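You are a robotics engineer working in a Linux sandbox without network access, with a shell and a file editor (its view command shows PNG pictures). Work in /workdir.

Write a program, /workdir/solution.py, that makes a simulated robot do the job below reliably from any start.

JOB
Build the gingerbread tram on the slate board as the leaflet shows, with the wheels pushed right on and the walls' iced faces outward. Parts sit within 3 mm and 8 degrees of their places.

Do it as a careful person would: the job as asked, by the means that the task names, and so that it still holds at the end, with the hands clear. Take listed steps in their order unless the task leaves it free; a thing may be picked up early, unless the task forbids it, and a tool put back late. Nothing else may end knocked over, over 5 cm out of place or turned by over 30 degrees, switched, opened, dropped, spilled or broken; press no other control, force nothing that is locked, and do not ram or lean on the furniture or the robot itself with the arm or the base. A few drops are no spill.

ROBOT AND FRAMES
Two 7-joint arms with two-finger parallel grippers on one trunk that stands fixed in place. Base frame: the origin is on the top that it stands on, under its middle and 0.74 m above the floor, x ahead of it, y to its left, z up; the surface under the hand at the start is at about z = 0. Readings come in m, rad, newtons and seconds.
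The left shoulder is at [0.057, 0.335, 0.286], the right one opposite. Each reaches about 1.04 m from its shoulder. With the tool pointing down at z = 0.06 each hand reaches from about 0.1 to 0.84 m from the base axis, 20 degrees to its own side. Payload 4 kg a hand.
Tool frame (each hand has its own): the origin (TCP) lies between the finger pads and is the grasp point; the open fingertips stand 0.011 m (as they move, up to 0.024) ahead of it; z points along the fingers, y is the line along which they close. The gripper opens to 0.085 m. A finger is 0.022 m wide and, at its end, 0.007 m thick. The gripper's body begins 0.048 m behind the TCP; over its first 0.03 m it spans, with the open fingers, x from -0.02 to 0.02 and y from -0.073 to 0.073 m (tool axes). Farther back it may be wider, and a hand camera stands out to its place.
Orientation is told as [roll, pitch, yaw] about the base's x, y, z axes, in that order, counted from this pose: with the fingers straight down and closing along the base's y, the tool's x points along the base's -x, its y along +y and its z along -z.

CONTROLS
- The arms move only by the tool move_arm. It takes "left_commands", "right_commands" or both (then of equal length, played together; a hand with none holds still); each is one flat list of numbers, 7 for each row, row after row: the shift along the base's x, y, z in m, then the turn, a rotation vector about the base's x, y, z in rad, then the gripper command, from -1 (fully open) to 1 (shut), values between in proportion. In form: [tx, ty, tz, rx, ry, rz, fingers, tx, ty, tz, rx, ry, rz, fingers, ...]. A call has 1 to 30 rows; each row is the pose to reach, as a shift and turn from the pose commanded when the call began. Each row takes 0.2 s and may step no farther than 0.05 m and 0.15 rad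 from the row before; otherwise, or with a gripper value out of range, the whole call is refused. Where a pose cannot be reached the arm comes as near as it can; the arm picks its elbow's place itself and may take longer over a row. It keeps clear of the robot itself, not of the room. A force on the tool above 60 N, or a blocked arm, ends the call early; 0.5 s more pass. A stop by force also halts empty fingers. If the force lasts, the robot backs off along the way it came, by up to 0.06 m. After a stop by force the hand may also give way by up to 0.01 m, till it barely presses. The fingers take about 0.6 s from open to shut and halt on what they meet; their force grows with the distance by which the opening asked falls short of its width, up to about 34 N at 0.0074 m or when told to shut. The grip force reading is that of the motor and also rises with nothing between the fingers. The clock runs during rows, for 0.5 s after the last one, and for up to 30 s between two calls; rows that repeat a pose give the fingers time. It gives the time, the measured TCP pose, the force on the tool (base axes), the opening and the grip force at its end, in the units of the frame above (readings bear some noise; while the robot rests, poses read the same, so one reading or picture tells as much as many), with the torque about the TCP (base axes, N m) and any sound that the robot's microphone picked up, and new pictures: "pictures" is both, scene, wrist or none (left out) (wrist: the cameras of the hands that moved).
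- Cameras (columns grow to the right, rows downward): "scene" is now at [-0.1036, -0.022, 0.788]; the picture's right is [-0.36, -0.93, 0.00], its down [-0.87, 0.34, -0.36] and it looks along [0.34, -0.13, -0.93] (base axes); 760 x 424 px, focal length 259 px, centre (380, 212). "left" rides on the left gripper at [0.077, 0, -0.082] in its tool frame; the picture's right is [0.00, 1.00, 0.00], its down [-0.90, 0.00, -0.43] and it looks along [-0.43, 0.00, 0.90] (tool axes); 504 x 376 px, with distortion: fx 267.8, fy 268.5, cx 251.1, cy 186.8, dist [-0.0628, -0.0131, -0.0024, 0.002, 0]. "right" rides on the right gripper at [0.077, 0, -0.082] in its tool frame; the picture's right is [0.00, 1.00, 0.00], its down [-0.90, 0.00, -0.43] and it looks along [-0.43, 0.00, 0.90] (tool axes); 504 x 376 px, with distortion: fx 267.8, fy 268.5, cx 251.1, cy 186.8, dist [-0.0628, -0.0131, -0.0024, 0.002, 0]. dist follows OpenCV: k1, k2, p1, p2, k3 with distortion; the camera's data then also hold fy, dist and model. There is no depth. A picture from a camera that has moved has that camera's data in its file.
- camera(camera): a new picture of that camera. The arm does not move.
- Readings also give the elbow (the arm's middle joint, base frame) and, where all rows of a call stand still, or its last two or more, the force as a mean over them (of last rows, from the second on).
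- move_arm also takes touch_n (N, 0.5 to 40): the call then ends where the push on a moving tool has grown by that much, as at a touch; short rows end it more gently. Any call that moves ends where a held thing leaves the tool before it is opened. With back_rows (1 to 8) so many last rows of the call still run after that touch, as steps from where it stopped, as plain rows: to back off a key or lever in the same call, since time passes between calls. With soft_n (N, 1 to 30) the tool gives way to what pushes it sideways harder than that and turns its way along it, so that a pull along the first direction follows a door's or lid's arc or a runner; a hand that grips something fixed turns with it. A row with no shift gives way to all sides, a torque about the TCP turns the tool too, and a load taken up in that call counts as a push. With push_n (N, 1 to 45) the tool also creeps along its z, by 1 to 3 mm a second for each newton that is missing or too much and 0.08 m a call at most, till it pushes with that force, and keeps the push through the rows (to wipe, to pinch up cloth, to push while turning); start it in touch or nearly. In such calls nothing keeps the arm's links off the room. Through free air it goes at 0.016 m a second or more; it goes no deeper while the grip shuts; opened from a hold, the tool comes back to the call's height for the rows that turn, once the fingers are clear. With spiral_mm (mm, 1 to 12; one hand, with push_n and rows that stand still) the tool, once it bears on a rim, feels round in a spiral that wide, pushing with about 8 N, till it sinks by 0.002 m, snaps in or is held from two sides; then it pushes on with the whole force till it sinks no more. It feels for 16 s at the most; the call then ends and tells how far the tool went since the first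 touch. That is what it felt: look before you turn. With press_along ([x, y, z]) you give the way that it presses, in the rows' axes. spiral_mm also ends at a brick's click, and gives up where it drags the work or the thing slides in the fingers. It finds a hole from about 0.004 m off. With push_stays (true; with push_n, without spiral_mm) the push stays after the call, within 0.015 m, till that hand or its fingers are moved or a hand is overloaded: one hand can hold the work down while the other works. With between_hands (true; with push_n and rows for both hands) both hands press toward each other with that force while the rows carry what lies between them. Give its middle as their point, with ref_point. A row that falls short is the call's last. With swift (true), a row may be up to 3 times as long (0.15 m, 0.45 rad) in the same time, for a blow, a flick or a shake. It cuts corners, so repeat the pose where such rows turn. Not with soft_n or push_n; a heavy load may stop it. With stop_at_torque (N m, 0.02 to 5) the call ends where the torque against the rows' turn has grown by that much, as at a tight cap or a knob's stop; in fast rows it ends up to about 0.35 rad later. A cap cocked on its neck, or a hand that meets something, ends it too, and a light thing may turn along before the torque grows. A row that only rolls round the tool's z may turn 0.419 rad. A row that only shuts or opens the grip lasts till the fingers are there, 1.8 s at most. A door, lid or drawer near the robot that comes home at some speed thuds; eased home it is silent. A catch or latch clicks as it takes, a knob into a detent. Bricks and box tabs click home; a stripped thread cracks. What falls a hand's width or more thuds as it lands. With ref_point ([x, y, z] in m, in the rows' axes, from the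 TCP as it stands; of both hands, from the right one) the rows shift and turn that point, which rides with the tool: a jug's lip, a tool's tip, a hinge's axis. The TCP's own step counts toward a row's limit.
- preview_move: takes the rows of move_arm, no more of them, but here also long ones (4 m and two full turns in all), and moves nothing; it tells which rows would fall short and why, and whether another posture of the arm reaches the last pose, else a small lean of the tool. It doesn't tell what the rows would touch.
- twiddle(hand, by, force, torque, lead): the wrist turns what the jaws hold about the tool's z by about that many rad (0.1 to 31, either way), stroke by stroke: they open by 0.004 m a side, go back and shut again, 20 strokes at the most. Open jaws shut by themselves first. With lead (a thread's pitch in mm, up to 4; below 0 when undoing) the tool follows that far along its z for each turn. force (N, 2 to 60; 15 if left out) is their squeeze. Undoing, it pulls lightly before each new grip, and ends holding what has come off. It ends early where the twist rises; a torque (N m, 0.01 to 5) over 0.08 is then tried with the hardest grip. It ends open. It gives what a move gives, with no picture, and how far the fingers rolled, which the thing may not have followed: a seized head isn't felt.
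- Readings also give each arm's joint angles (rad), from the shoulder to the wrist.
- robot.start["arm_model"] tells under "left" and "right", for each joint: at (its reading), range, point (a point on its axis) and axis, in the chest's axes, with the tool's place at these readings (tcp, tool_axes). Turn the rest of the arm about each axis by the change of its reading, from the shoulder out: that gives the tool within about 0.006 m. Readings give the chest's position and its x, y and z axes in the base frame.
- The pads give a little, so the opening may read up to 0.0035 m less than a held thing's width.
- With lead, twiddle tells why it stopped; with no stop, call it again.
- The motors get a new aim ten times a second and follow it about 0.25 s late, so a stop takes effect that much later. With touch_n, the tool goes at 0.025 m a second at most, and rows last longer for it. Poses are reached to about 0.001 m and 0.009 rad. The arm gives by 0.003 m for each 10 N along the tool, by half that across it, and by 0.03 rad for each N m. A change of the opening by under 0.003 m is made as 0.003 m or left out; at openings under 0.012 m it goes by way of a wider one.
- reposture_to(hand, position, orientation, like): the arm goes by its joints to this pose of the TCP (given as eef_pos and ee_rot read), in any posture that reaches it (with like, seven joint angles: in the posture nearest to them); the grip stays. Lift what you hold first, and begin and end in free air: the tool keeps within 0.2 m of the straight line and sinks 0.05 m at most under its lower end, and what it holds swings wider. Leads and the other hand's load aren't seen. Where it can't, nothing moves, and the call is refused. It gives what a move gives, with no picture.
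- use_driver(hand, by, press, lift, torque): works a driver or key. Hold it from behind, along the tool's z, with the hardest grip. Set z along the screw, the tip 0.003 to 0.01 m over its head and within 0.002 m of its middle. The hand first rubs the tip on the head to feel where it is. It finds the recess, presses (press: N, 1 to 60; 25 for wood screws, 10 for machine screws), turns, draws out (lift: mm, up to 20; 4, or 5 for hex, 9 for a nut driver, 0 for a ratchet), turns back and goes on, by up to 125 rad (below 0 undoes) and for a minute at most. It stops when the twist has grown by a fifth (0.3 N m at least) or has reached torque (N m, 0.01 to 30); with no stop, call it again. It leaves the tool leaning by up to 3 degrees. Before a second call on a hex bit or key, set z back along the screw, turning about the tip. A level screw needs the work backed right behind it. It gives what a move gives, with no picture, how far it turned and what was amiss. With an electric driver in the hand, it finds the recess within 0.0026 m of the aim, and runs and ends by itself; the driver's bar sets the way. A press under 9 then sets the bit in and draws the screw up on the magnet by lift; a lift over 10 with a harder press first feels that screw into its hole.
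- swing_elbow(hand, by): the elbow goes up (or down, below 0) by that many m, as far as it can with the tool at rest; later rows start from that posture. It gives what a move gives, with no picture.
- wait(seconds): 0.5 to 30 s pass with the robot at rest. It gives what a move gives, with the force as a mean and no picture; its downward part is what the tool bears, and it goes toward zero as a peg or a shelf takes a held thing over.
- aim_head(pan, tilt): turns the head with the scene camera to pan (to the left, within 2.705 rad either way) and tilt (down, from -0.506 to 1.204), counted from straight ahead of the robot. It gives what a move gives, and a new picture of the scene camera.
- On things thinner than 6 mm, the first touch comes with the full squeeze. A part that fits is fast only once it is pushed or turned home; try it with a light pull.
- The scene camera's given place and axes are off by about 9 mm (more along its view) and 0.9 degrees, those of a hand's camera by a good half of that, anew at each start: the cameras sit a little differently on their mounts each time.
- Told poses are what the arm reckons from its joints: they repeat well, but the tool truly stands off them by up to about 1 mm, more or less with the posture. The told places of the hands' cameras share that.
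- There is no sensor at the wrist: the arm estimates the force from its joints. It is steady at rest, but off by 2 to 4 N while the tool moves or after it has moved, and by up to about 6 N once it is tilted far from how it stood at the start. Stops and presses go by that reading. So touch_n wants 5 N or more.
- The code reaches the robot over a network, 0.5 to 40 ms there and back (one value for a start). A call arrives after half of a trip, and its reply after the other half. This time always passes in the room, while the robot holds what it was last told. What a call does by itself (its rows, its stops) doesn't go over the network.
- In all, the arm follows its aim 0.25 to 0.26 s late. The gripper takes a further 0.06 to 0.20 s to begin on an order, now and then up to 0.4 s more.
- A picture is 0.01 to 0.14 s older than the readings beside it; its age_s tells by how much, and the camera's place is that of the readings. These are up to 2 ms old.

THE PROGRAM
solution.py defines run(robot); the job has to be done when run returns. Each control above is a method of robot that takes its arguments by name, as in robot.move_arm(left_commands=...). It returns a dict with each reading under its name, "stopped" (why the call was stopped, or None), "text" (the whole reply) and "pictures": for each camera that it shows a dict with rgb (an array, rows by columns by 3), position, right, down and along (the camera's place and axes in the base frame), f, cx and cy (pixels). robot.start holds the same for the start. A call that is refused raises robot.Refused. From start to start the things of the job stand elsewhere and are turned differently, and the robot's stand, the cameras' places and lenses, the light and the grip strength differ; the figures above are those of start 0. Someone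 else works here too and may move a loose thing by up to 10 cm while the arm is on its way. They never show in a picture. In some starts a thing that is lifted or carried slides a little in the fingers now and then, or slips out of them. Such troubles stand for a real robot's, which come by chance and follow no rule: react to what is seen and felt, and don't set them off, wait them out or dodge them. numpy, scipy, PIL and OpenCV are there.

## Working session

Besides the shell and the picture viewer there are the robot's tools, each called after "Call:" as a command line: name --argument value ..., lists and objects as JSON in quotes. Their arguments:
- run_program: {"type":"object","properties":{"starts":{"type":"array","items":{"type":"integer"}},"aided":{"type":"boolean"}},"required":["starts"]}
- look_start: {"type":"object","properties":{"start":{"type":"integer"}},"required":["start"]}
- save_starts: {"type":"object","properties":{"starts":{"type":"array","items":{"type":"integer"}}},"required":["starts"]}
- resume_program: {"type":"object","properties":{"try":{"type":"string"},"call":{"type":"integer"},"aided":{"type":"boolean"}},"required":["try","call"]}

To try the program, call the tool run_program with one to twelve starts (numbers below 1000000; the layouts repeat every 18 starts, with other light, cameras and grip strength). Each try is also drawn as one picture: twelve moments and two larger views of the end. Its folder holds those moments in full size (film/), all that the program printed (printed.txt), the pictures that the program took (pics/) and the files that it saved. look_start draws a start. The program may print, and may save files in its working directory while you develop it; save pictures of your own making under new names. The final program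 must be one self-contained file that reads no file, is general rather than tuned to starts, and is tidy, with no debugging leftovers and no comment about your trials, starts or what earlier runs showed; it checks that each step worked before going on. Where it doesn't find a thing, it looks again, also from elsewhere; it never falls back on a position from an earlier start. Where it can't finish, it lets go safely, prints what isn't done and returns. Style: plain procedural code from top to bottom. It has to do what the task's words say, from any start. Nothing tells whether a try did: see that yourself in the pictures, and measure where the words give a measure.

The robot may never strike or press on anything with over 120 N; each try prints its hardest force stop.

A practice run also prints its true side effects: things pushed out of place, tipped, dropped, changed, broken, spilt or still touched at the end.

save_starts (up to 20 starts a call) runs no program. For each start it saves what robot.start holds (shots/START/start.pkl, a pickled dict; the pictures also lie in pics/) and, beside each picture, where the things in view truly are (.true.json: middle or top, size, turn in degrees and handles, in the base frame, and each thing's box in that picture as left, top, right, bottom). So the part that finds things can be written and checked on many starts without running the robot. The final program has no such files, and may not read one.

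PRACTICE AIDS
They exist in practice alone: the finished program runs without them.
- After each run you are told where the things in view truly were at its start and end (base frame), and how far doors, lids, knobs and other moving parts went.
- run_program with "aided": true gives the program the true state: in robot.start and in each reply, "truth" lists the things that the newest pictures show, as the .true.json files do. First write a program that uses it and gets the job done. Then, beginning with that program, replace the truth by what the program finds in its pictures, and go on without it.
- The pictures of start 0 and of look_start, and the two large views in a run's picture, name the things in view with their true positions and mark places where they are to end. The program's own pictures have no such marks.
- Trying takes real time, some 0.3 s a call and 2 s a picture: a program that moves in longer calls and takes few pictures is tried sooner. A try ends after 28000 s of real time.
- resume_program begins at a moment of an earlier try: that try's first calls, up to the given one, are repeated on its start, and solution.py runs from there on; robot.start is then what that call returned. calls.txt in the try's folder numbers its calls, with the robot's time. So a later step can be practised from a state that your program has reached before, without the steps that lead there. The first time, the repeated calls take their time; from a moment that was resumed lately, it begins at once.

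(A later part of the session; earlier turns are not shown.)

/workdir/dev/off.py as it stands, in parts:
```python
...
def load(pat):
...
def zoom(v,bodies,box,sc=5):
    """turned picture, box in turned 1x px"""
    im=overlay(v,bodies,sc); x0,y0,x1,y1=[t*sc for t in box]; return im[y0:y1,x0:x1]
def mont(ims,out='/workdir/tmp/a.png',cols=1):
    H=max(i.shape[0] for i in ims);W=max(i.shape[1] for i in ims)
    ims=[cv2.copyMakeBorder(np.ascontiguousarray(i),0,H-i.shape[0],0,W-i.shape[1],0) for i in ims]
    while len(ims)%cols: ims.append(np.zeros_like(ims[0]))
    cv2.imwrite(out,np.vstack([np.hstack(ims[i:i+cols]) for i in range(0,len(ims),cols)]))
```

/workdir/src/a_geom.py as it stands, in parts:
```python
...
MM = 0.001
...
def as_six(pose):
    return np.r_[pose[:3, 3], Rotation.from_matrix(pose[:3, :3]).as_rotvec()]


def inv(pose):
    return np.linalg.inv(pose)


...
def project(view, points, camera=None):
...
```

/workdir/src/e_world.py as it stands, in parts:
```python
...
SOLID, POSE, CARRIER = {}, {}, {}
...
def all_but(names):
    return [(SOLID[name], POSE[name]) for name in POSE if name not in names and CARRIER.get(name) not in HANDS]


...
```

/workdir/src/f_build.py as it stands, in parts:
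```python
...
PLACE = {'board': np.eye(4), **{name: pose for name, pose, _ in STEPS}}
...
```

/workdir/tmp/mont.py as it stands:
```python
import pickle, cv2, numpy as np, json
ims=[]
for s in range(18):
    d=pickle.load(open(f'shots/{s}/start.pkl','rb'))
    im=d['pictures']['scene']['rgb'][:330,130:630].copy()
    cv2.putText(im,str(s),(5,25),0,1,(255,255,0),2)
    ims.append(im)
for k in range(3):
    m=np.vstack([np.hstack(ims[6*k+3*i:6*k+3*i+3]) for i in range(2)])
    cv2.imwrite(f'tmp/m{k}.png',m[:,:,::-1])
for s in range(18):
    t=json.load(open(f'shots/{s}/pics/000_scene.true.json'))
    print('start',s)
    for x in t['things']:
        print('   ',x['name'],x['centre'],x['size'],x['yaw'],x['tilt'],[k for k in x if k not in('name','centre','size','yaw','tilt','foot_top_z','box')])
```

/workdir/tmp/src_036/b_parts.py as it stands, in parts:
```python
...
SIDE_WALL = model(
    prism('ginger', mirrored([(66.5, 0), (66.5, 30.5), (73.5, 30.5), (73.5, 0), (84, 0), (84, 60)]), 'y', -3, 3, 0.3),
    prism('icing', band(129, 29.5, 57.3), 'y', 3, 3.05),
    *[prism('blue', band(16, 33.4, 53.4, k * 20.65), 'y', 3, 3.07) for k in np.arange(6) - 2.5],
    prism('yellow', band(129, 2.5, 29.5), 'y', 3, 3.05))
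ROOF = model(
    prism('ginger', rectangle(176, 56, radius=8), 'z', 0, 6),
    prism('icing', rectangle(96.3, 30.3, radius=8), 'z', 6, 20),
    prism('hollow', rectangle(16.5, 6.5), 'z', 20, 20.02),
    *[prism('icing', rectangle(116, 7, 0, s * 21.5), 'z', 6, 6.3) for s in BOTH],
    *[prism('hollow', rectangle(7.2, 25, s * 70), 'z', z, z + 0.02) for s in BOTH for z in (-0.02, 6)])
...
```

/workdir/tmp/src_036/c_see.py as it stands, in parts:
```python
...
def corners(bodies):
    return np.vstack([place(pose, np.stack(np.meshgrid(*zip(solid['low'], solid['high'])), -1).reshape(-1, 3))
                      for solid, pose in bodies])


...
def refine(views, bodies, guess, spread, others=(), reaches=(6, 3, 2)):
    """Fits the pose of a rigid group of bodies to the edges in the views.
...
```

View /workdir/tmp/a.png

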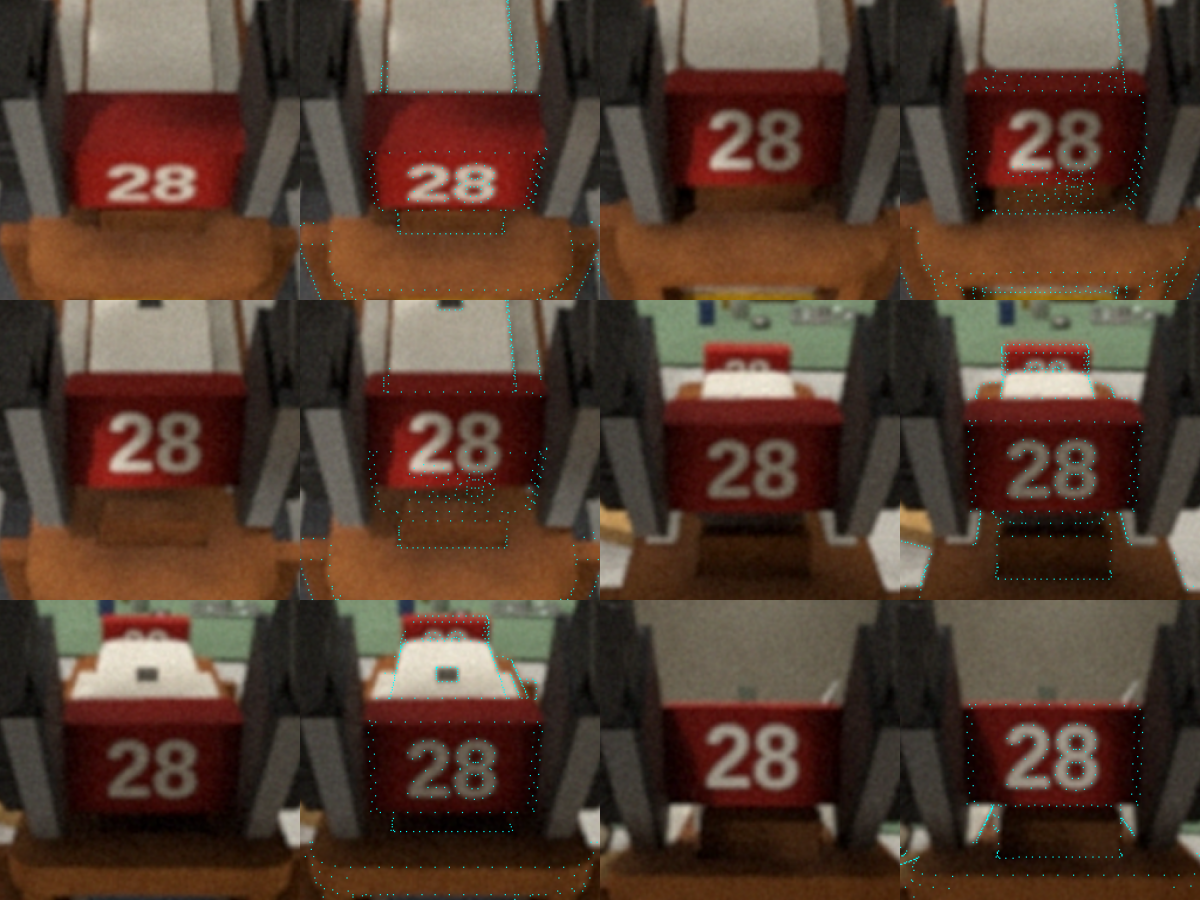

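```bash
cd /workdir && awk '/grip sign 2/{f=1} f' runs/046_start114/log.txt | sed -E 's/ +/ /g' | cut -c1-190 | head -90; ls runs/046_start114 | grep jpg | tail -32 | tr '\n' ' '
```

```text
[458 990/1455] grip sign 2 ('left', 0, 0, 0, 0, 180) 0.425 True [ 0. 0. 26.42]
[464 1016/1465] spot sign 2 [-1.34 -1.58 1.45 -0.96 0.47 -1.98] 0.975 79
[466 1017/1467] part sign 2 [-0.08 0.06 0.18 -5.97 5.51 -2.44] 0.930 227 z 0.722
[469 1021/1469] width 33.600 8.900 [-1.8, -1.1, -0.8]
[475 1035/1480] held sign 2 [-0.71 0.96 0.46 -2.85 5.74 3.07] 0.816 120 0.816 1
[475 1035/1482] spot board [ 1.19 0.18 0.33 -3.27 -1.37 -2.03] 0.926 587
[477 1038/1490] place [289.23 -31.24 1.34] [ 0.01 -0. -0.06 -1.36 0.76 -1. ] 0.952 633
[479 1042/1497] held sign 2 [-0.38 -0.02 -0.23 -2.09 9.29 2.21] 0.711 106 0.711 1
[479 1042/1498] place [289.04 -31.09 1.11] [ 0.01 -0.05 -0.07 -0.37 1.09 -2.28] 0.896 778
[484 1051/1505] pushed [ 0.07 -0.15 2.2 ] [-0.3, 1.0, 0.5]
[485 1051/1507] held sign 2 [ 0.24 0.08 -0.21 -0.63 7.52 0.66] 0.685 102 0.685 1
[485 1051/1507] place [288.95 -30.73 0.78] [ 0.01 -0.02 -0.1 -0.81 1.82 -1.32] 0.868 808
[485 1051/1507] caught sign 2 [2.76 2.76] [0.67 0.67] 0.011
[486 1054/1510] pushed [-0.97 -0.18 -0.13] [-0.4, 2.7, 4.0]
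[492 1060/1523] place [288.99 -30.88 1.01] [-0.04 0.03 0.02 -1.31 0.97 1.49] 0.884 480
[492 1060/1523] shows sign 2 0.880
[492 1060/1523] CHECK sign 2 [ 0.06 0.62 0.77 -9.1 1.6 0.6 ] 0.808 135 True
[492 1060/1524] GONE sign 1
[506 1088/1558] stray [292.12 34.74 135. ] 0.707
[506 1088/1558] stray [38.99 9.74 57. ] 0.151
[519 1118/1587] stray [292.12 39.24 135. ] 0.739
[519 1118/1594] fallen sign 1 (0.88, 143) [292.08 39.17 131.54] up [-0.01 -0.04 1. ] [(0.87, 664), (0.87, 665), (0.9, 675), (0.89, 665), (0.88, 691), (0.88, 677), (0.88, 680), (0.87, 662), (
[519 1118/1596] is home sign 1 -0.921 1.388
[519 1118/1602] grip pantograph ('right', 0, 1, 30, 0, 180) 2.406 True [ 6.99 0. 36.1 ]
[524 1151/1613] spot pantograph holder [ -1.48 0.02 0.56 -4.74 1.42 -15.65] 0.958 228
[526 1152/1614] part pantograph [-0.33 -0.21 0.04 -5.15 7.58 -9.21] 0.964 160 z 0.072
[529 1157/1616] width 5.100 37.800 [-0.2, -3.9, -1.4]
[532 1161/1620] detour
[534 1166/1624] detour by rows
[535 1166/1624] preview right hand would fall short: row 9, 10, 11, 12, 13, 14, 15, 16, 17, 18 (row 9: joint 6, 7 at its end (1 is at the shoulder); short by 0.014 m and 0.122 rad; another p
[535 1166/1624] TROUBLE pantograph the right arm cannot get there
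[537 1166/1626] detour
[539 1168/1627] detour by rows
[540 1168/1627] preview right hand would fall short: row 9, 10, 11, 12, 13, 14, 15, 16, 17, 18 (row 9: joint 6, 7 at its end (1 is at the shoulder); short by 0.014 m and 0.122 rad; another p
[540 1168/1627] TROUBLE pantograph the right arm cannot get there
[547 1181/1646] grip pantograph ('right', 0, 0, 30, 0, 180) 2.401 True [ 6.99 0. 36.1 ]
[552 1190/1650] spot pantograph [-2.64 -1.53 -2.21 -2.54 1.2 40.5 ] 0.684 52
[552 1190/1650] shows pantograph 0.818
[554 1192/1651] part pantograph [ -0.23 -0.24 -0.14 -10.59 2.35 -3.21] 0.478 75 z 17.772
[554 1192/1651] TROUBLE pantograph the pantograph is not as expected
[577 1233/1689] stray [282.5 450. 153. ] 0.063
[600 1281/1734] stray [310.62 -31.25 21. ] 0.022
[614 1309/1757] stray [291.12 -91.25 135. ] 0.024
[614 1309/1757] stray [322.62 -26.75 51. ] 0.021
[614 1309/1765] fallen pantograph (0.4, 14) [287.72 -98.69 111.43] up [ 0.02 0.12 -0.99] [(0.4, 89), (0.29, 76), (0.31, -61), (0.26, 33), (0.18, 45), (0.16, -126), (0.39, -54), (0.17, -49), 
[623 1331/1780] stray [31.25 31.25 81. ] 0.297
[623 1331/1780] stray [ -6.25 -31.25 3. ] 0.240
[633 1354/1796] stray [ 5.75 22.25 51. ] 0.277
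[633 1354/1796] stray [-52.75 -19.75 3. ] 0.127
[633 1354/1798] fallen pantograph (0.52, 111) [15.01 30.42 59.21] up [ 0.92 0.02 -0.39] [(0.45, 179), (0.42, 190), (0.47, 297), (0.41, 235), (0.34, 259), (0.52, 327), (0.35, 248), (0.32, 230
[633 1354/1798] shows pantograph 0.559
[635 1363/1802] detour
[637 1372/1805] detour by rows
[638 1372/1805] preview right hand would fall short: row 9, 10 (row 9: the arm would meet the robot's body; short by 0.011 m and 0.017 rad; no clear posture reaches the last pose from here; 
[639 1372/1805] detour
[641 1373/1806] detour by rows
[642 1373/1806] preview right hand would fall short: row 8, 9, 10, 11, 12, 13, 14, 15, 16, 17, 18 (row 8: the arm would meet the robot's body; short by 0.007 m and 0.035 rad; no clear postur
[644 1380/1809] detour
[646 1386/1812] detour by rows
[647 1386/1812] preview left hand would fall short: row 9, 10 (row 9: the arm would meet the robot's body; short by 0.054 m and 0.14 rad; no clear posture reaches the last pose from here)
[656 1404/1827] stray [ -0. -21.87 51. ] 0.266
[656 1404/1827] stray [ 65.62 -53.12 129. ] 0.234
[674 1455/1864] stray [ 14.62 -20.12 51. ] 0.332
[674 1455/1864] stray [-34.88 32.37 9. ] 0.179
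[674 1455/1867] fallen pantograph (0.27, 82) [ -8.26 -18.99 56.09] up [ 0.54 -0.8 0.25] [(0.24, 208), (0.29, 205), (0.31, 188), (0.32, 217), (0.32, 214), (0.28, 182), (0.28, 185), (0.31, 187
[685 1485/1888] stray [205. 614.37 3. ] 0.399
[685 1485/1888] stray [130. 614.37 3. ] 0.362
[698 1504/1906] stray [217. 620.37 3. ] 0.540
[698 1504/1906] stray [145. 620.37 3. ] 0.419
[698 1504/1910] fallen pantograph (0.18, 80) [221.64 618.77 10.22] up [-0.52 0.84 -0.16] [(0.16, 466), (0.2, 328), (0.2, 286), (0.21, 228), (0.2, 313), (0.14, 389), (0.2, 297), (0.2, 239), (
[712 1527/1928] stray [143.5 620.37 3. ] 0.535
[712 1527/1928] stray [ 71.5 620.37 3. ] 0.423
[712 1527/1932] fallen pantograph (0.17, 79) [154.07 620.42 12.51] up [ 0.56 0.82 -0.1 ] [(0.17, 598), (0.16, 589), (0.19, 375), (0.16, 578), (0.21, 577), (0.21, 559), (0.15, 529), (0.2, 230
[724 1552/1949] stray [ 208.12 -648.75 93. ] 0.127
[724 1552/1949] stray [ 123.75 -642.5 3. ] 0.100
[735 1577/1967] stray [ 206.62 -639.75 3. ] 0.401
[735 1577/1967] stray [ 134.62 -639.75 3. ] 0.264
[735 1577/1970] fallen pantograph (0.43, 98) [ 211.62 -635.9 17.36] up [-0.64 -0.03 -0.77] [(0.46, 39), (0.38, -82), (0.51, 26), (0.45, -2), (0.35, 30), (0.45, 19), (0.48, 21), (0.4, 33), (0
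[745 1594/1980] TROUBLE pantograph the pantograph is nowhere to be seen
[765 1642/2017] stray [276.25 450. 153. ] 0.050
[788 1690/2055] stray [310.62 -31.25 21. ] 0.027
[802 1718/2078] stray [321.12 -28.25 51. ] 0.030
[802 1718/2078] stray [288.12 -92.75 129. ] 0.023
[802 1718/2083] fallen pantograph (0.49, 25) [314.47 -29.99 34.74] up [-0.65 0.44 -0.62] [(0.49, 57), (0.19, 40), (0.4, 12), (0.62, 30), (0.25, 1), (0.67, -51), (0.58, -17), (0.32, 25), (0.1
[811 1740/2097] stray [34.38 34.38 87. ] 0.280
[811 1740/2097] stray [ -6.25 -28.12 3. ] 0.235
[821 1763/2116] stray [ 5.88 22.38 51. ] 0.255
[821 1763/2116] stray [-55.62 -15.12 3. ] 0.122
[821 1763/2118] fallen pantograph (0.62, 128) [19.64 30.47 67.6 ] up [ 0.62 0.01 -0.79] [(0.46, 280), (0.47, 278), (0.62, 317), (0.39, 182), (0.6, 310), (0.46, 271), (0.52, 255), (0.38, 255)
[821 1763/2118] shows pantograph 0.545
s698_around.jpg s698_pantograph_close.jpg s712_around.jpg s712_pantograph_close.jpg s724_around.jpg s735_around.jpg s735_pantograph_close.jpg s752_around.jpg s765_around.jpg s775_around.jpg s775_pantograph_close.jpg s788_around.jpg s802_around.jpg s802_pantograph_close.jpg s811_around.jpg s821_around.jpg s821_pantograph_close.jpg s843_around.jpg s851_around.jpg s851_pantograph_close.jpg s863_around.jpg s863_pantograph_close.jpg s874_around.jpg s887_around.jpg s887_pantograph_close.jpg s901_around.jpg s901_pantograph_close.jpg s913_around.jpg s924_around.jpg s924_pantograph_close.jpg s937_around.jpg s937_pantograph_close.jpg 
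```

```bash
cd /workdir && sed -n '519,556p' runs/046_start114/calls.txt | cut -c1-330; grep -n "passed its limit" runs/046_start114/calls.txt runs/046_start122/calls.txt | cut -c1-400
```

```text
519 1118.0 s camera
520 1143.9 s reposture_to
521 1149.4 s reposture_to
522 1149.4 s preview_move
523 1150.9 s move_arm
524 1150.9 s camera
525 1152.3 s move_arm
526 1152.4 s camera
527 1153.5 s move_arm
528 1156.0 s move_arm
529 1157.3 s move_arm
530 1159.5 s move_arm
531 1161.4 s move_arm
532 1166.1 s reposture_to
533 1166.2 s preview_move
534 1166.2 s camera
535 1167.5 s reposture_to
536 1167.6 s preview_move
537 1167.6 s camera
538 1172.4 s reposture_to
539 1172.4 s preview_move
540 1174.1 s move_arm
541 1178.2 s move_arm
542 1179.8 s move_arm
543 1181.3 s move_arm
544 1187.8 s move_arm
545 1188.9 s reposture_to
546 1188.9 s preview_move
547 1190.4 s move_arm
548 1190.5 s camera
549 1192.0 s move_arm
550 1192.1 s camera
551 1192.2 s camera
552 1193.4 s move_arm
553 1194.9 s move_arm
554 1198.1 s move_arm
555 1201.3 s reposture_to
556 1201.3 s preview_move
```

```bash
cd /workdir && awk '/grip side wall 1/{f=1} f' runs/046_start122/log.txt | sed -E 's/ +/ /g' | cut -c1-150 | grep -E "grip|CHECK|pushed|caught|SLID|TROUBLE|width|across" | head -75
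```

```text
[310 734/1267] grip side wall 1 ('right', 0, 0, 0, 0, 0) 0.129 True [ 0. 0. 62.97]
[320 749/1279] width 5.300 39.000 [1.1, 1.2, 0.4]
[332 767/1303] across [-0.34 0.77 -0.03 -0.98 1.41 -7.33] 0.890 496
[337 781/1325] pushed [-0.32 -0.43 21.95] [-1.0, 1.3, -1.1]
[339 781/1331] across [-0.24 0.89 -0.33 -0.56 0.33 -7.83] 0.883 432
[339 781/1343] caught side wall 1 [20.45 22.14] [1.2 1.19] 0.012
[340 791/1349] pushed [ 0.65 -0.03 3.39] [-1.3, 0.5, 3.1]
[347 800/1361] CHECK side wall 1 [ 0.12 0.96 0.39 22.72 0.51 1.36] 0.766 328 True
[347 800/1371] grip side wall 2 ('right', 0, 0, 0, 0, 0) 0.344 True [ 0. 0. 62.97]
[357 815/1383] width 4.800 38.700 [-1.8, 2.7, 1.0]
[369 838/1410] across [ -0.23 0.78 -0.22 -0.74 1.76 -10.62] 0.816 329
[375 852/1425] pushed [-0.22 -0.51 22. ] [-0.5, 1.1, 0.3]
[377 852/1430] across [ -0.02 1.33 -0.69 -0.06 1.59 -10.7 ] 0.764 275
[377 852/1431] caught side wall 2 [21.15 22.75] [0.39 0.19] 0.012
[378 859/1436] pushed [ 0.06 -0.51 1.66] [-2.3, 1.3, 7.0]
[385 868/1446] CHECK side wall 2 [ 0.57 -0.75 0.44 14.93 1.99 -2.27] 0.819 461 True
[385 868/1455] grip roof ('right', 0, 1, 0, 0, 0) 0.482 True [ 0. 0. 29.82]
[395 885/1464] width 28.300 19.800 [-0.4, -0.1, 2.4]
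[407 912/1498] across [-0.29 0.62 0.79 -4.44 0.8 -7.03] 0.893 385
[413 924/1518] pushed [ 0.74 -0.03 16.66] [-0.8, 1.6, 3.4]
[415 924/1522] across [ 0.29 0.62 0.45 -4.06 0.28 -6.77] 0.906 385
[415 924/1529] caught roof [15.97 17.05] [0.82 0.83] 0.009
[418 928/1539] across [ 0.08 0.73 0.23 -4.16 -0.18 -7.59] 0.899 393
[422 938/1551] pushed [-0.06 0.3 15.86] [0.2, 1.8, 2.0]
[424 938/1554] across [ 0.35 0.58 0.31 -3.37 -1.04 -6.53] 0.914 391
[424 938/1558] caught roof [15.54 15.55] [0.07 0.45] 0.003
[427 942/1567] across [ 0.25 0.5 0.24 -4.18 1.13 -6.77] 0.800 347
[430 950/1583] pushed [ 0.45 0.24 15.23] [-0.4, 0.5, 2.2]
[432 950/1586] across [ 0.72 0.29 0.4 -3.7 -0.39 -6.82] 0.884 380
[432 950/1588] caught roof [15.37 15.38] [0.07 0.5 ] 0.003
[435 955/1596] across [ 1.01 -0.11 0.8 -5.29 0.29 -7.65] 0.816 354
[441 966/1609] pushed [ 0.55 -0.13 15.29] [-0.5, -0.2, 2.5]
[443 966/1612] across [ 0.01 0.18 -0.03 -2.85 -0.51 -7.09] 0.920 390
[443 966/1614] caught roof [15.09 15.97] [0.98 0.98] 0.007
[446 970/1620] across [ 0.02 0.34 0.07 -2.91 -0.22 -7.3 ] 0.906 393
[448 977/1627] pushed [ 0.68 -0.25 15.1 ] [-0.4, 0.0, 1.8]
[450 977/1633] across [ 0.23 0.13 0.04 -3.27 0.19 -7.17] 0.906 385
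[450 977/1635] caught roof [15.15 15.79] [0.9 0.86] 0.005
[453 981/1641] across [-0.15 0.43 0.02 -3.26 0.8 -6.77] 0.913 398
[455 988/1650] pushed [ 0.51 0.02 16.47] [-0.7, 1.5, 3.5]
[457 988/1654] across [-0.05 0.09 -0.01 -3.62 0.52 -7.91] 0.908 384
[457 988/1655] caught roof [16.37 16.92] [1.38 1.23] 0.004
[460 992/1662] across [-0.03 0.14 0.01 -4.07 0.71 -8.15] 0.907 398
[463 999/1670] pushed [ 0.22 0.07 16.57] [-1.8, 0.2, 2.4]
[465 999/1675] across [-0.01 0.48 -0.14 -3.37 1.47 -6.98] 0.914 391
[465 999/1678] caught roof [16.15 17.14] [2.23 2.24] 0.007
[468 1004/1686] across [-0.09 0.24 -0.18 -3.96 1.94 -8. ] 0.894 395
[470 1010/1694] pushed [ 0.18 -0.02 16.29] [-0.5, 1.6, 2.8]
[472 1010/1699] across [ 0.12 0.17 -0.22 -3.79 1.36 -8.21] 0.904 387
[472 1010/1703] caught roof [16.05 16.96] [3. 3.] 0.007
[473 1015/1707] TROUBLE roof the roof does not go in
[480 1022/1714] SLID roof [ 0.33 -0.71 5.16 3.92 -42.29 -0.74] 0.721 395 0.576 1
[486 1033/1730] across [-0.03 0.64 0.16 -3.76 0.96 -6.64] 0.896 378
[489 1042/1742] pushed [ 0.59 -0.16 12.85] [0.0, 1.1, 1.2]
[491 1042/1745] across [ 0.15 0.53 0.1 -4.81 0.89 -6.41] 0.914 372
[491 1042/1748] SLID roof [ 0.37 0.45 -3.17 -3.27 0.28 5.27] 0.741 585 0.564 2
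[491 1042/1750] caught roof [15.96 15.53] [0.29 0.94] 0.008
[494 1048/1758] across [ 0.17 0.67 -0.07 -4.37 2.05 -6.8 ] 0.917 386
[497 1056/1765] pushed [ 1.17 -0.56 16.21] [-1.4, 1.2, 1.3]
[499 1056/1769] across [ 0.02 0.8 0.04 -5.22 2.04 -6.93] 0.914 374
[499 1056/1770] caught roof [15.95 16.3 ] [1.03 1. ] 0.006
[502 1060/1778] across [-0.18 0.72 -0.08 -4.92 2.11 -7.43] 0.885 371
[508 1071/1788] pushed [ 1.06 0.21 15.7 ] [-0.7, -0.1, -1.4]
[510 1071/1791] across [-0.12 0.37 0.16 -5.12 1.87 -7.12] 0.909 368
[510 1071/1793] caught roof [15.97 16.41] [0.27 0.35] 0.005
[513 1075/1800] across [-0. 0.58 0.04 -4.84 2.5 -7.92] 0.868 361
[519 1086/1811] pushed [ 0.42 0.51 15.77] [-0.4, 1.2, 1.5]
[521 1086/1815] across [-0.71 0.59 -0.02 -5.45 1.91 -7.39] 0.894 362
[521 1086/1816] caught roof [15.13 15.95] [1.16 0.97] 0.007
[524 1090/1824] across [ 0.17 0.84 0.21 -5.56 2.41 -7.16] 0.898 369
[528 1099/1833] pushed [ 0.33 -0.26 15.81] [-0.9, 0.4, 2.1]
[530 1099/1837] across [ 0.08 0.73 0.26 -5.26 2.52 -6.49] 0.885 360
[530 1099/1839] caught roof [15.11 16.34] [0.82 0.38] 0.010
[533 1103/1846] across [-0.31 0.93 -0.13 -5. 2.7 -6.58] 0.882 366
[537 1114/1861] pushed [-0.04 -0.72 16.1 ] [-0.4, 1.0, 2.1]
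```

```bash
cd /workdir && ls runs/046_start122 | grep jpg | sed -n 25,60p | tr '\n' ' '; cat dev/off.py; cat dev/mont.py | head -20
```

```text
s1084_roof_place.jpg s1087_roof_place.jpg s108_wheel_2_pick.jpg s1092_roof_place.jpg s1095_roof_place.jpg s1101_roof_place.jpg s1104_roof_place.jpg s1111_roof_place.jpg s1114_roof_place.jpg s1119_roof_place.jpg s1122_roof_place.jpg s1126_roof_place.jpg s1129_roof_place.jpg s1135_roof_place.jpg s1138_roof_place.jpg s1143_roof_place.jpg s1145_roof_trouble.jpg s1159_roof_trouble.jpg s1169_roof_unclear.jpg s1170_roof_trouble.jpg s121_wheel_2_place.jpg s124_wheel_2_place.jpg s131_wheel_2_check.jpg s138_wheel_3_pick.jpg s151_wheel_3_place.jpg s156_wheel_3_place.jpg s163_wheel_3_check.jpg s171_wheel_4_pick.jpg s184_wheel_4_place.jpg s188_wheel_4_place.jpg s195_wheel_4_check.jpg s202_floor_gone.jpg s203_floor_trouble.jpg s211_floor_trouble.jpg s220_floor_pick.jpg s235_floor_place.jpg import glob,sys
exec(open('/workdir/solution.py').read())
def NOTE(*a): print(*[('%.3f' % x if isinstance(x, float) else x) for x in a])
def SHOW(*a): pass
def load(pat):
    d=pickle.load(open(sorted(glob.glob('/workdir/runs/'+pat+'*.pkl'))[0],'rb'))
    for D,k in((POSE,'POSE'),(CARRIER,'CARRIER'),(MOUNT,'MOUNT'),(NOW,'NOW'),(OPENING,'OPENING')): D.clear(); D.update(d.get(k,{}))
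    for v in d['views']:
        v['rgb']=white_balanced(v['raw']); v['hidden']=[]
        if 'tool' in v:
            fix=v['camera']@inv(v['told']@MOUNT[v['hand']])
            T=v['tools']
            v['hidden']=[(SOLID[n],fix@T[h][0]@POSE[n]) for h in HANDS for n in load_of(h)]+[(gripper(T[h][1]),fix@T[h][0]) for h in HANDS]+[(WRIST,fix@T[other(v['hand'])][0])]
    return d['views']
def zoom(v,bodies,box,sc=5):
    """turned picture, box in turned 1x px"""
    im=overlay(v,bodies,sc); x0,y0,x1,y1=[t*sc for t in box]; return im[y0:y1,x0:x1]
def mont(ims,out='/workdir/tmp/a.png',cols=1):
    H=max(i.shape[0] for i in ims);W=max(i.shape[1] for i in ims)
    ims=[cv2.copyMakeBorder(np.ascontiguousarray(i),0,H-i.shape[0],0,W-i.shape[1],0) for i in ims]
    while len(ims)%cols: ims.append(np.zeros_like(ims[0]))
    cv2.imwrite(out,np.vstack([np.hstack(ims[i:i+cols]) for i in range(0,len(ims),cols)]))
import sys,cv2,numpy as np
out,cols,sc=sys.argv[1],int(sys.argv[2]),float(sys.argv[3])
rot=False
fs=sys.argv[4:]
if fs[0]=='-r': rot=True; fs=fs[1:]
ims=[]
for f in fs:
    im=cv2.imread(f)
    if rot: im=im[::-1,::-1].copy()
    im=cv2.resize(im,None,fx=sc,fy=sc,interpolation=cv2.INTER_CUBIC if sc>1 else cv2.INTER_AREA)
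    cv2.putText(im,f.split('/')[-1][:-4],(3,14),0,0.45,(0,255,255),1)
    ims.append(im)
H=max(i.shape[0] for i in ims);W=max(i.shape[1] for i in ims)
ims=[cv2.copyMakeBorder(i,0,H-i.shape[0],0,W-i.shape[1],0) for i in ims]
while len(ims)%cols: ims.append(np.zeros_like(ims[0]))
cv2.imwrite(out,np.vstack([np.hstack(ims[i:i+cols]) for i in range(0,len(ims),cols)]))
```

```bash
cd /workdir && cat > tmp/j1.py <<'E'
exec(open('/workdir/dev/off.py').read())
vs=load('046_start122/s385_side_wall_2_check')
ims=[]
for v in vs:
    for B in ([],all_but([])):
        ims.append(zoom(v,B,(80,60,420,330),2))
mont(ims,cols=2)
for n in ('floor','end wall 1','end wall 2','side wall 1','side wall 2'):
    P=POSE['board']@PLACE[n]
    f=refine(vs,[(SOLID[n],np.eye(4))],P,[2*MM]*3+[0.05]*3,all_but([n]),(6,3,2,2)); print(n,as_six(inv(P)@f['pose'])/MM,f['share'],f['count'])
E
python tmp/j1.py; grep CHECK runs/046_start122/log.txt | cut -c1-150 | tail -6
```

```text
floor [ -0.12  -0.31   0.13 -12.72   6.98   1.85] 0.7054263565891473 182
end wall 1 [ 0.07 -0.41  0.18 -9.8  -4.03 -0.25] 0.7633136094674556 129
end wall 2 [ 0.01  0.24  0.45  1.28 13.05 14.91] 0.864406779661017 51
side wall 1 [-0.61  1.36  0.8  34.71  5.    4.58] 0.6574074074074074 213
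side wall 2 [ 0.74 -0.89  0.86 14.68 -2.41 -2.47] 0.8202846975088968 461
[195 460/837] CHECK wheel 4 [-0.08  0.02 -0.23  0.66 -0.    2.49] 0.482 27 True
[247 621/1128] CHECK floor [-0.26 -0.07  0.81  2.83  2.12 -2.99] 0.852 720 True
[278 668/1193] CHECK end wall 1 [-0.1   0.15 -0.77  3.99 -0.23 -3.03] 0.953 503 True
[310 734/1261] CHECK end wall 2 [-0.32 -0.34 -0.41  2.26  0.93 -0.18] 0.965 493 True
[347 800/1361] CHECK side wall 1 [ 0.12  0.96  0.39 22.72  0.51  1.36] 0.766 328 True
[385 868/1446] CHECK side wall 2 [ 0.57 -0.75  0.44 14.93  1.99 -2.27] 0.819 461 True
```

View /workdir/tmp/a.png

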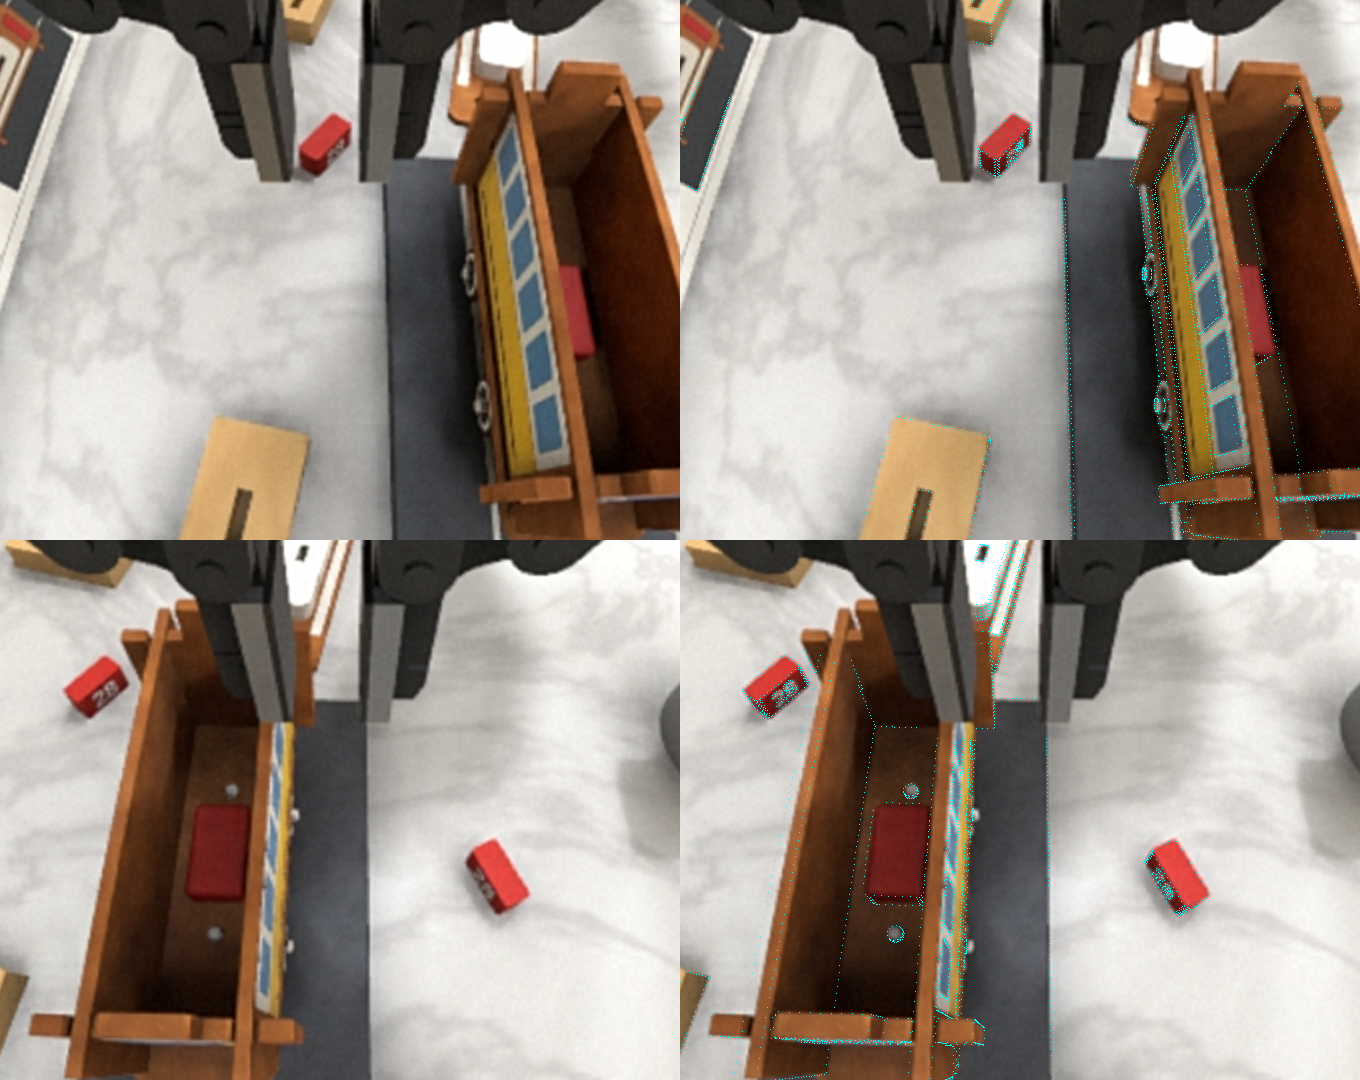

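```bash
cd /workdir && cat > tmp/j2.py <<'E'
exec(open('/workdir/dev/off.py').read())
ims=[]
for s in ('s407','s424'):
    vs=load('046_start122/%s_roof_place'%s)
    h=CARRIER['roof']
    for v in vs:
        B=all_but([])+[b for b in v['hidden'] if b[0] is ROOF]
        px=np.array([503,375])-project(v,corners([b for b in B if b[0] is ROOF or b[0] is SIDE_WALL])); lo=np.clip(px.min(0)-10,0,None).astype(int); hi=np.minimum(px.max(0)+10,(504,376)).astype(int)
        z=zoom(v,B,(*lo,*hi),4); k=min(800/z.shape[1],520/z.shape[0]); ims.append(cv2.resize(np.ascontiguousarray(z),None,fx=k,fy=k,interpolation=cv2.INTER_AREA))
mont(ims,cols=2)
E
python tmp/j2.py; sed -n '/grip roof/,/caught roof/p' runs/046_start122/log.txt | head -22 | sed -E 's/ +/ /g' | cut -c1-150
```

```text
[385 868/1455] grip roof ('right', 0, 1, 0, 0, 0) 0.482 True [ 0. 0. 29.82]
[390 879/1460] spot roof [-0.15 -0.1 0.15 -0.19 0.22 -0.5 ] 1.000 697
[392 881/1462] part roof [-0. -0. -0.01 -0.6 1.09 -0.09] 0.997 1484 z -0.004
[395 885/1464] width 28.300 19.800 [-0.4, -0.1, 2.4]
[401 901/1479] held roof [ 1.2 0.09 3.45 2.41 -33.29 2.55] 0.653 339 0.653 1
[401 901/1481] spot board [ 0.31 -0.17 0.3 -5.85 0.22 2.22] 0.782 489
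[401 901/1481] shows board 0.951
[403 904/1490] place [300.12 105.57 -1.17] [-0.2 0.18 -0.53 3.57 -0.88 1.41] 0.607 482
[407 912/1498] across [-0.29 0.62 0.79 -4.44 0.8 -7.03] 0.893 385
[407 912/1506] held roof [ 0.62 0.31 3.64 -3.5 24.97 4.27] 0.605 502 0.605 2
[407 912/1509] place [300.07 105.59 -0.99] [-0.18 0.14 -0.46 2.53 -1.06 2.34] 0.646 521
[413 924/1518] pushed [ 0.74 -0.03 16.66] [-0.8, 1.6, 3.4]
[415 924/1522] across [ 0.29 0.62 0.45 -4.06 0.28 -6.77] 0.906 385
[415 924/1526] held roof [ 0.03 -0.1 0.06 -2.97 3.89 2.89] 0.684 566 0.684 2
[415 924/1529] place [300.04 105.27 -0.73] [-0.2 0.19 -0.55 3.63 -0.81 1.07] 0.609 492
[415 924/1529] caught roof [15.97 17.05] [0.82 0.83] 0.009
[569 1170/1939] grip roof ('right', 0, 0, 0, 0, 180) 0.225 True [ 0. 0. 29.82]
[574 1184/1945] spot roof [ 1.25 -2.49 -5.92 7.37 -0.16 12.03] 0.916 622
[576 1186/1947] part roof [-0.02 0.19 0.56 29.14 4.68 -4.93] 0.715 1070 z -3.015
[579 1189/1949] width 28.300 13.200 [-2.3, -0.8, 1.5]
[585 1204/1961] held roof [ -1.06 1.74 2.09 -4.32 -23.81 6. ] 0.654 346 0.654 1
[585 1204/1965] spot board [ -0.15 0.51 -2.48 -13.59 -5.81 1.31] 0.656 394
```

View /workdir/tmp/a.png

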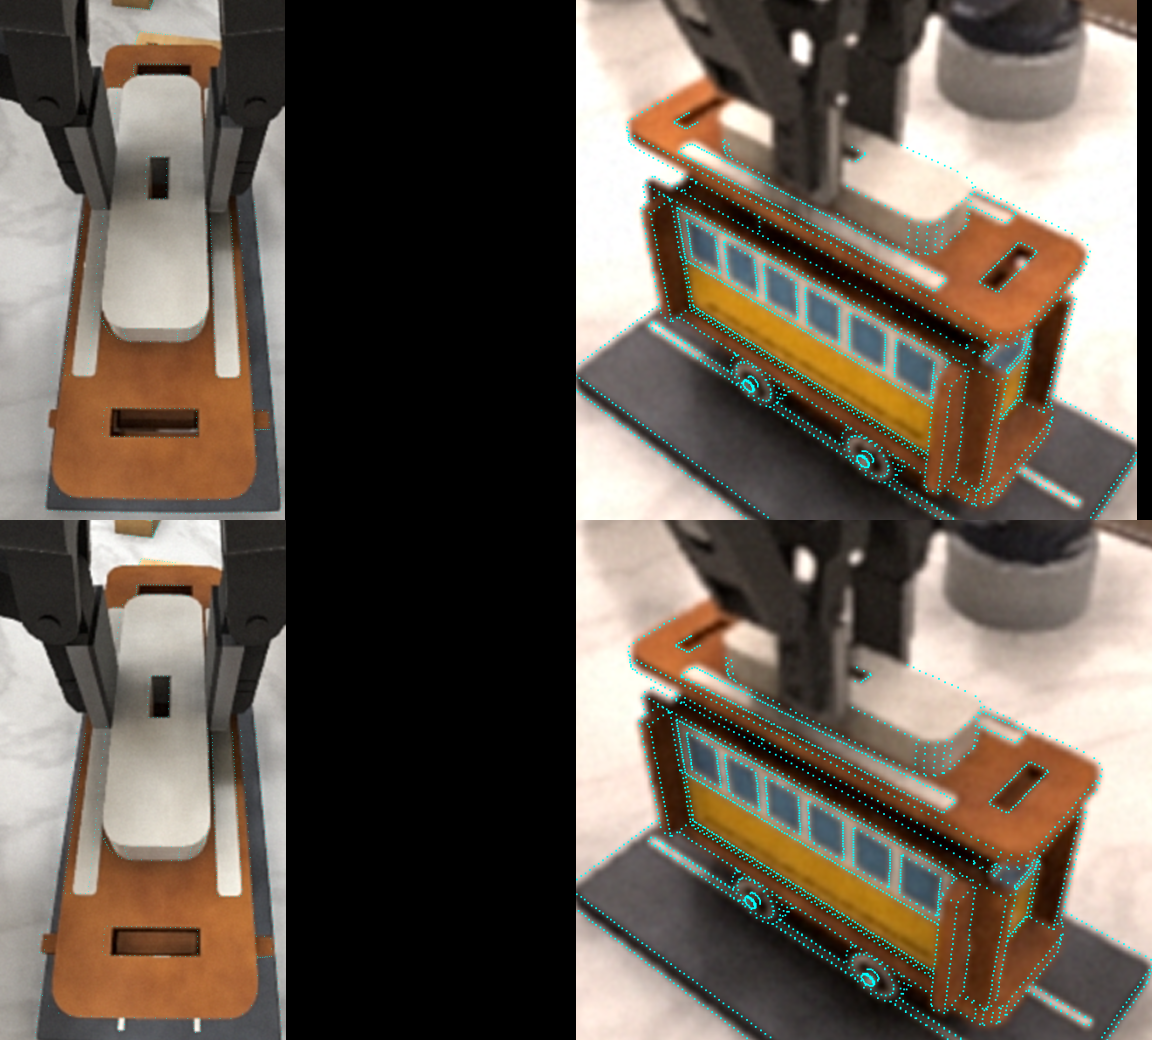

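```bash
cd /workdir && sed -E 's/ +/ /g' runs/046_start122/log.txt | grep -E "calibrate|grip |spot|part |place|held|SLID" | cut -c1-140 | awk 'NR<=22 || (NR>62 && NR<135)'
```

```text
[7 38/28] spot board [ 3.93 -0.21 2.72 1.77 -0.33 -86.39] 0.991 528
[10 53/34] spot board [-1.72 0.03 0.43 0.16 -0.25 -0.06] 0.993 603
[14 69/40] spot board [ 1.26 -1.23 3.22 -0.44 -0.26 0.45] 0.983 800
[19 77/44] spot board [ 0.91 2.22 3.56 -1.63 1.09 -0.49] 0.991 916
[24 86/48] spot board [-2.47 -0.37 3.9 -0.74 -0. 0.53] 0.925 793
[24 86/49] calibrate left [ 0.41 -2.69 2.97 -0.81 -5.07 7.8 1.13 0.24 0. -0.78 0.07 -9.16] 0.151 3181
[29 96/55] spot board [-2.22 3.68 3.99 1.15 3.5 0.96] 0.973 572
[33 113/63] spot board [ 6.3 -2.37 4.38 3.4 -1.44 0.27] 0.950 902
[38 121/70] spot board [-0.71 -5.45 4.14 0.3 -6. -1.17] 0.995 814
[43 130/76] spot board [-7.85 2. 4.5 -4.49 0.28 1.03] 0.934 805
[43 130/77] calibrate right [-4.53 -1.5 4.85 -5.55 2.11 -4.4 4.68 1.56 0. -0.1 -1.25 4.52] 0.154 3218
[46 138/81] spot board [-4.29 -0.43 -2.82 2.45 1.44 3.87] 1.000 142
[46 138/97] spot floor [ 0.59 1.51 -0.63 -4.38 -0.5 -67.87] 0.962 76
[46 138/115] spot roof [ 1.53 -1.24 -0.13 0.17 -2.82 -64.97] 0.997 620
[50 161/176] spot side wall holder [-1.41 -1.37 -0.04 1.31 0.66 45.02] 0.712 235
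[50 161/181] spot side wall holder [ 1.59 1.31 -0.69 -1.28 -2.21 43.78] 0.550 242
[55 181/231] spot end wall holder [ -2.17 2.54 0.99 -2.76 1.8 -69.82] 0.751 280
[55 181/231] spot end wall holder [ 2.14 -2.55 0.89 2.58 -1.48 -69.56] 0.844 271
[55 181/263] spot wheel holder [ -1.03 -2.36 0.04 2.6 -3.11 -50.31] 0.853 285
[55 181/284] spot pantograph holder [ 2.54 2.2 -1.2 0.39 1.31 142.55] 0.973 73
[55 181/295] spot sign 1 [ -0.93 -2.5 -0.29 -1.39 -1.31 -46.08] 1.000 74
[55 181/305] spot sign 2 [ -0.2 -2.86 -0.3 -8.43 -0.32 107.25] 1.000 106
[180 440/811] spot board [ 0.01 0.43 0.47 2.97 -0.11 -5.98] 0.976 773
[182 442/816] place [300.41 105.48 0.38] [-0.01 -0.02 0.03 -0.51 0.04 -0.05] 0.965 1365
[184 445/821] held wheel 4 [ 0.44 -0.1 0.28 0.02 2.58 1.2 ] 0.812 91 0.812 1
[184 445/823] place [300.7 105.41 0.41] [-0.01 -0.01 0.01 -0.29 -0.11 -0.12] 0.946 1902
[188 451/828] held wheel 4 [-0.13 0.12 -0.22 -0.01 1.63 0.71] 0.789 86 0.789 1
[188 451/828] place [300.65 105.3 0.53] [-0.02 -0.02 0.04 -0.16 0.13 0.01] 0.950 2054
[195 460/837] place [299.56 105.36 -0.21] [-0.01 -0.01 0.03 -0.32 -0.19 -0.2 ] 0.974 1789
[195 460/873] grip floor ('left', 0, 0, 0, 0, 180) 0.925 True [ 0. 0. 20.92]
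[200 486/883] spot floor [-2.41 -1.66 0.47 2.14 -0.46 -0.3 ] 0.890 454
[205 491/899] grip floor ('left', 0, 1, 0, 0, 180) 0.718 True [ 0. 0. 20.42]
[210 510/907] spot floor [56.69 -3. 0.52 -1.51 1.59 4.76] 0.960 361
[213 513/1059] grip floor ('left', 0, 0, 345, 0, 180) 1.684 True [-4.51 0. 21.83]
[218 555/1071] spot floor [-0.36 -0.18 -0.21 -2.4 2.09 2.63] 0.942 472
[220 557/1072] part floor [-0.01 0.01 -0.01 2.6 -0.97 -0.14] 0.954 1006 z -0.178
[229 580/1086] SLID floor [-1.32 -0.23 2.44 1.2 18.27 2.1 ] 0.659 251 0.586 1
[229 580/1087] spot board [ 0.22 -0.21 -0.02 2.02 -0.98 -2.28] 0.954 639
[231 583/1093] place [299.55 105.37 -0.69] [-0. -0. 0.03 -0.2 0.09 -0.02] 0.984 1187
[235 596/1106] held floor [ 0.15 0.25 0.87 1.3 -17.72 0.3 ] 0.801 431 0.801 2
[235 596/1107] place [300.02 105.64 -0.11] [-0.01 -0. 0.03 -0.18 0.06 -0.02] 0.987 1439
[239 601/1114] held floor [-0.02 -0.12 0.34 1.49 -1.26 -0.24] 0.772 423 0.772 2
[239 601/1116] place [300.11 105.3 -0.31] [-0. -0. 0.02 -0.21 0.09 0.01] 0.987 1474
[247 621/1127] place [299.63 105.38 -0.53] [ 0. 0. 0. 0.17 0.05 -0.01] 0.809 787
[247 621/1142] grip end wall 1 ('left', 0, 0, 0, 0, 180) 0.946 True [ 0. 0. 51.55]
[252 632/1146] spot end wall holder [-0.63 -0.48 -0.93 -4.61 2.44 -0.89] 0.902 562
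[254 633/1148] part end wall 1 [-0.09 -0.17 -0.08 -1.91 2.6 -0. ] 0.868 655 z -0.007
[263 648/1159] SLID end wall 1 [-3.04 0.1 1.62 3.22 16.03 -0.69] 0.871 471 0.770 1
[263 648/1159] spot board [ 0.19 -0.03 0.62 -3. -1.8 -1.3 ] 0.952 531
[265 650/1165] place [299.57 105.32 -0.13] [-0.02 -0.05 0.34 -0.06 0.34 -2.26] 0.927 446
[267 653/1171] held end wall 1 [ 0.02 -0.18 0.08 -0.14 2.65 -0.2 ] 0.890 509 0.890 1
[267 653/1172] place [299.26 105.38 -0.15] [ 0. -0.05 0.34 -0.09 -0.01 -2.18] 0.915 557
[271 659/1180] held end wall 1 [-0.04 -0.12 0.28 0.15 -1.61 -0.41] 0.877 478 0.877 1
[271 659/1181] place [299.67 105.45 -0.3 ] [ 0.05 -0.07 0.24 0.01 -0.98 -1.67] 0.835 532
[278 668/1192] place [299.36 105.4 -0.22] [ 0.57 -0.06 0.42 0.23 -0.11 -0.38] 0.833 325
[278 668/1197] grip end wall 2 ('right', 0, 0, 0, 0, 180) 0.304 True [ 0. 0. 51.55]
[284 687/1205] spot end wall holder [ 0.04 0.1 0.04 2.88 -1.83 7.3 ] 0.885 516
[286 688/1208] part end wall 2 [ 0.01 -0.26 -0.16 -3.28 0.59 -3.18] 0.924 704 z -0.203
[295 713/1226] held end wall 2 [-0.54 -0.13 1.03 0.54 7.97 -0.46] 0.854 475 0.854 1
[295 713/1228] spot board [ 0.24 -0.81 0.29 0.23 4.17 4.84] 0.969 536
[297 716/1235] place [300.13 105.52 0.06] [ 0.08 -0.02 0.2 0.11 -1.24 -0.08] 0.949 410
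[299 718/1241] held end wall 2 [-0.28 0.46 0.46 -0.25 3.51 0.11] 0.879 486 0.879 1
[299 718/1241] place [299.77 105.72 0.08] [ 0.08 -0.03 0.19 -0.02 -0.78 -0.21] 0.954 544
[303 725/1249] held end wall 2 [ 0.09 -0.29 0.08 0.5 2.72 0.3 ] 0.870 467 0.870 1
[303 725/1250] place [300.27 105.2 -0.19] [ 0.02 -0.01 0.14 0.21 -0.49 0.78] 0.895 511
[310 734/1260] place [299.92 105.44 -0.06] [-0.47 -0.05 0.35 0.33 -1.16 2.59] 0.822 315
[310 734/1267] grip side wall 1 ('right', 0, 0, 0, 0, 0) 0.129 True [ 0. 0. 62.97]
[315 742/1273] spot side wall holder [ 0.24 -0.04 0.05 -1.08 0.37 -3.71] 0.921 1376
[317 744/1277] part side wall 1 [-0.03 0.41 -0.01 8.8 1.18 -0.2 ] 0.930 371 z 0.116
[326 758/1287] held side wall 1 [-0.34 -1. 0.05 0.08 -0.65 0.54] 0.364 44 0.364 1
[326 758/1288] spot board [ 0.16 0.11 -0.4 1.73 -1.96 0.98] 0.919 862
[328 760/1294] place [299.73 105.56 -0.27] [-0.03 0.09 -0.14 0.72 0.88 2.85] 0.896 362
[332 767/1313] held side wall 1 [ 0.13 -0.09 2. 5.03 8.41 5.43] 0.594 126 0.594 2
[332 767/1315] place [300.15 105.51 -0.44] [-0.11 -0.02 -0.09 -0.17 0.44 2.01] 0.874 443
[339 781/1342] held side wall 1 [ 0.05 0.26 0.57 -1. 13.18 -0.77] 0.575 100 0.575 2
[339 781/1343] place [300.02 105.31 -0.26] [-0.09 0.05 -0.15 0.15 -0.15 3. ] 0.877 490
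[347 800/1360] place [300.07 105.61 -0.57] [-0.19 -0.02 -0.27 -0.6 -0.95 1.56] 0.895 257
[347 800/1371] grip side wall 2 ('right', 0, 0, 0, 0, 0) 0.344 True [ 0. 0. 62.97]
[352 809/1377] spot side wall holder [ 0.01 0.21 -0.06 0.34 -0.21 0.73] 0.876 622
[354 810/1380] part side wall 2 [ 0.34 0.23 -0.32 5.5 -1.24 0.32] 0.964 378 z -0.202
[363 829/1394] held side wall 2 [ 0.01 -0.46 0.51 -18.54 -5.66 -1.36] 0.878 101 0.878 1
[363 829/1396] spot board [ 0. 0.55 -0.6 3.14 -4.03 -0.88] 0.796 739
[365 831/1401] place [299.69 105.48 -0.93] [-0.11 -0.02 -0.17 -1.78 -0. -0.91] 0.917 311
[369 838/1414] held side wall 2 [-0.9 -0.02 1. -0.75 0.58 -1.55] 0.805 227 0.805 2
[369 838/1416] place [299.73 105.58 -0.68] [-0.13 -0.04 -0.2 -1.34 -0.17 0.32] 0.892 354
[377 852/1430] held side wall 2 [-0.64 0.22 0.09 0.56 8.16 -2.28] 0.979 143 0.979 2
[377 852/1431] place [300.07 105.46 -0.75] [-0.17 -0.04 -0.21 -1.7 0.06 0.23] 0.911 357
[385 868/1446] place [299.72 105.43 -1.14] [-0.08 -0.09 0.16 -3.4 -0.37 -0.12] 0.833 169
[385 868/1455] grip roof ('right', 0, 1, 0, 0, 0) 0.482 True [ 0. 0. 29.82]
[390 879/1460] spot roof [-0.15 -0.1 0.15 -0.19 0.22 -0.5 ] 1.000 697
[392 881/1462] part roof [-0. -0. -0.01 -0.6 1.09 -0.09] 0.997 1484 z -0.004
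[401 901/1479] held roof [ 1.2 0.09 3.45 2.41 -33.29 2.55] 0.653 339 0.653 1
[401 901/1481] spot board [ 0.31 -0.17 0.3 -5.85 0.22 2.22] 0.782 489
[403 904/1490] place [300.12 105.57 -1.17] [-0.2 0.18 -0.53 3.57 -0.88 1.41] 0.607 482
```

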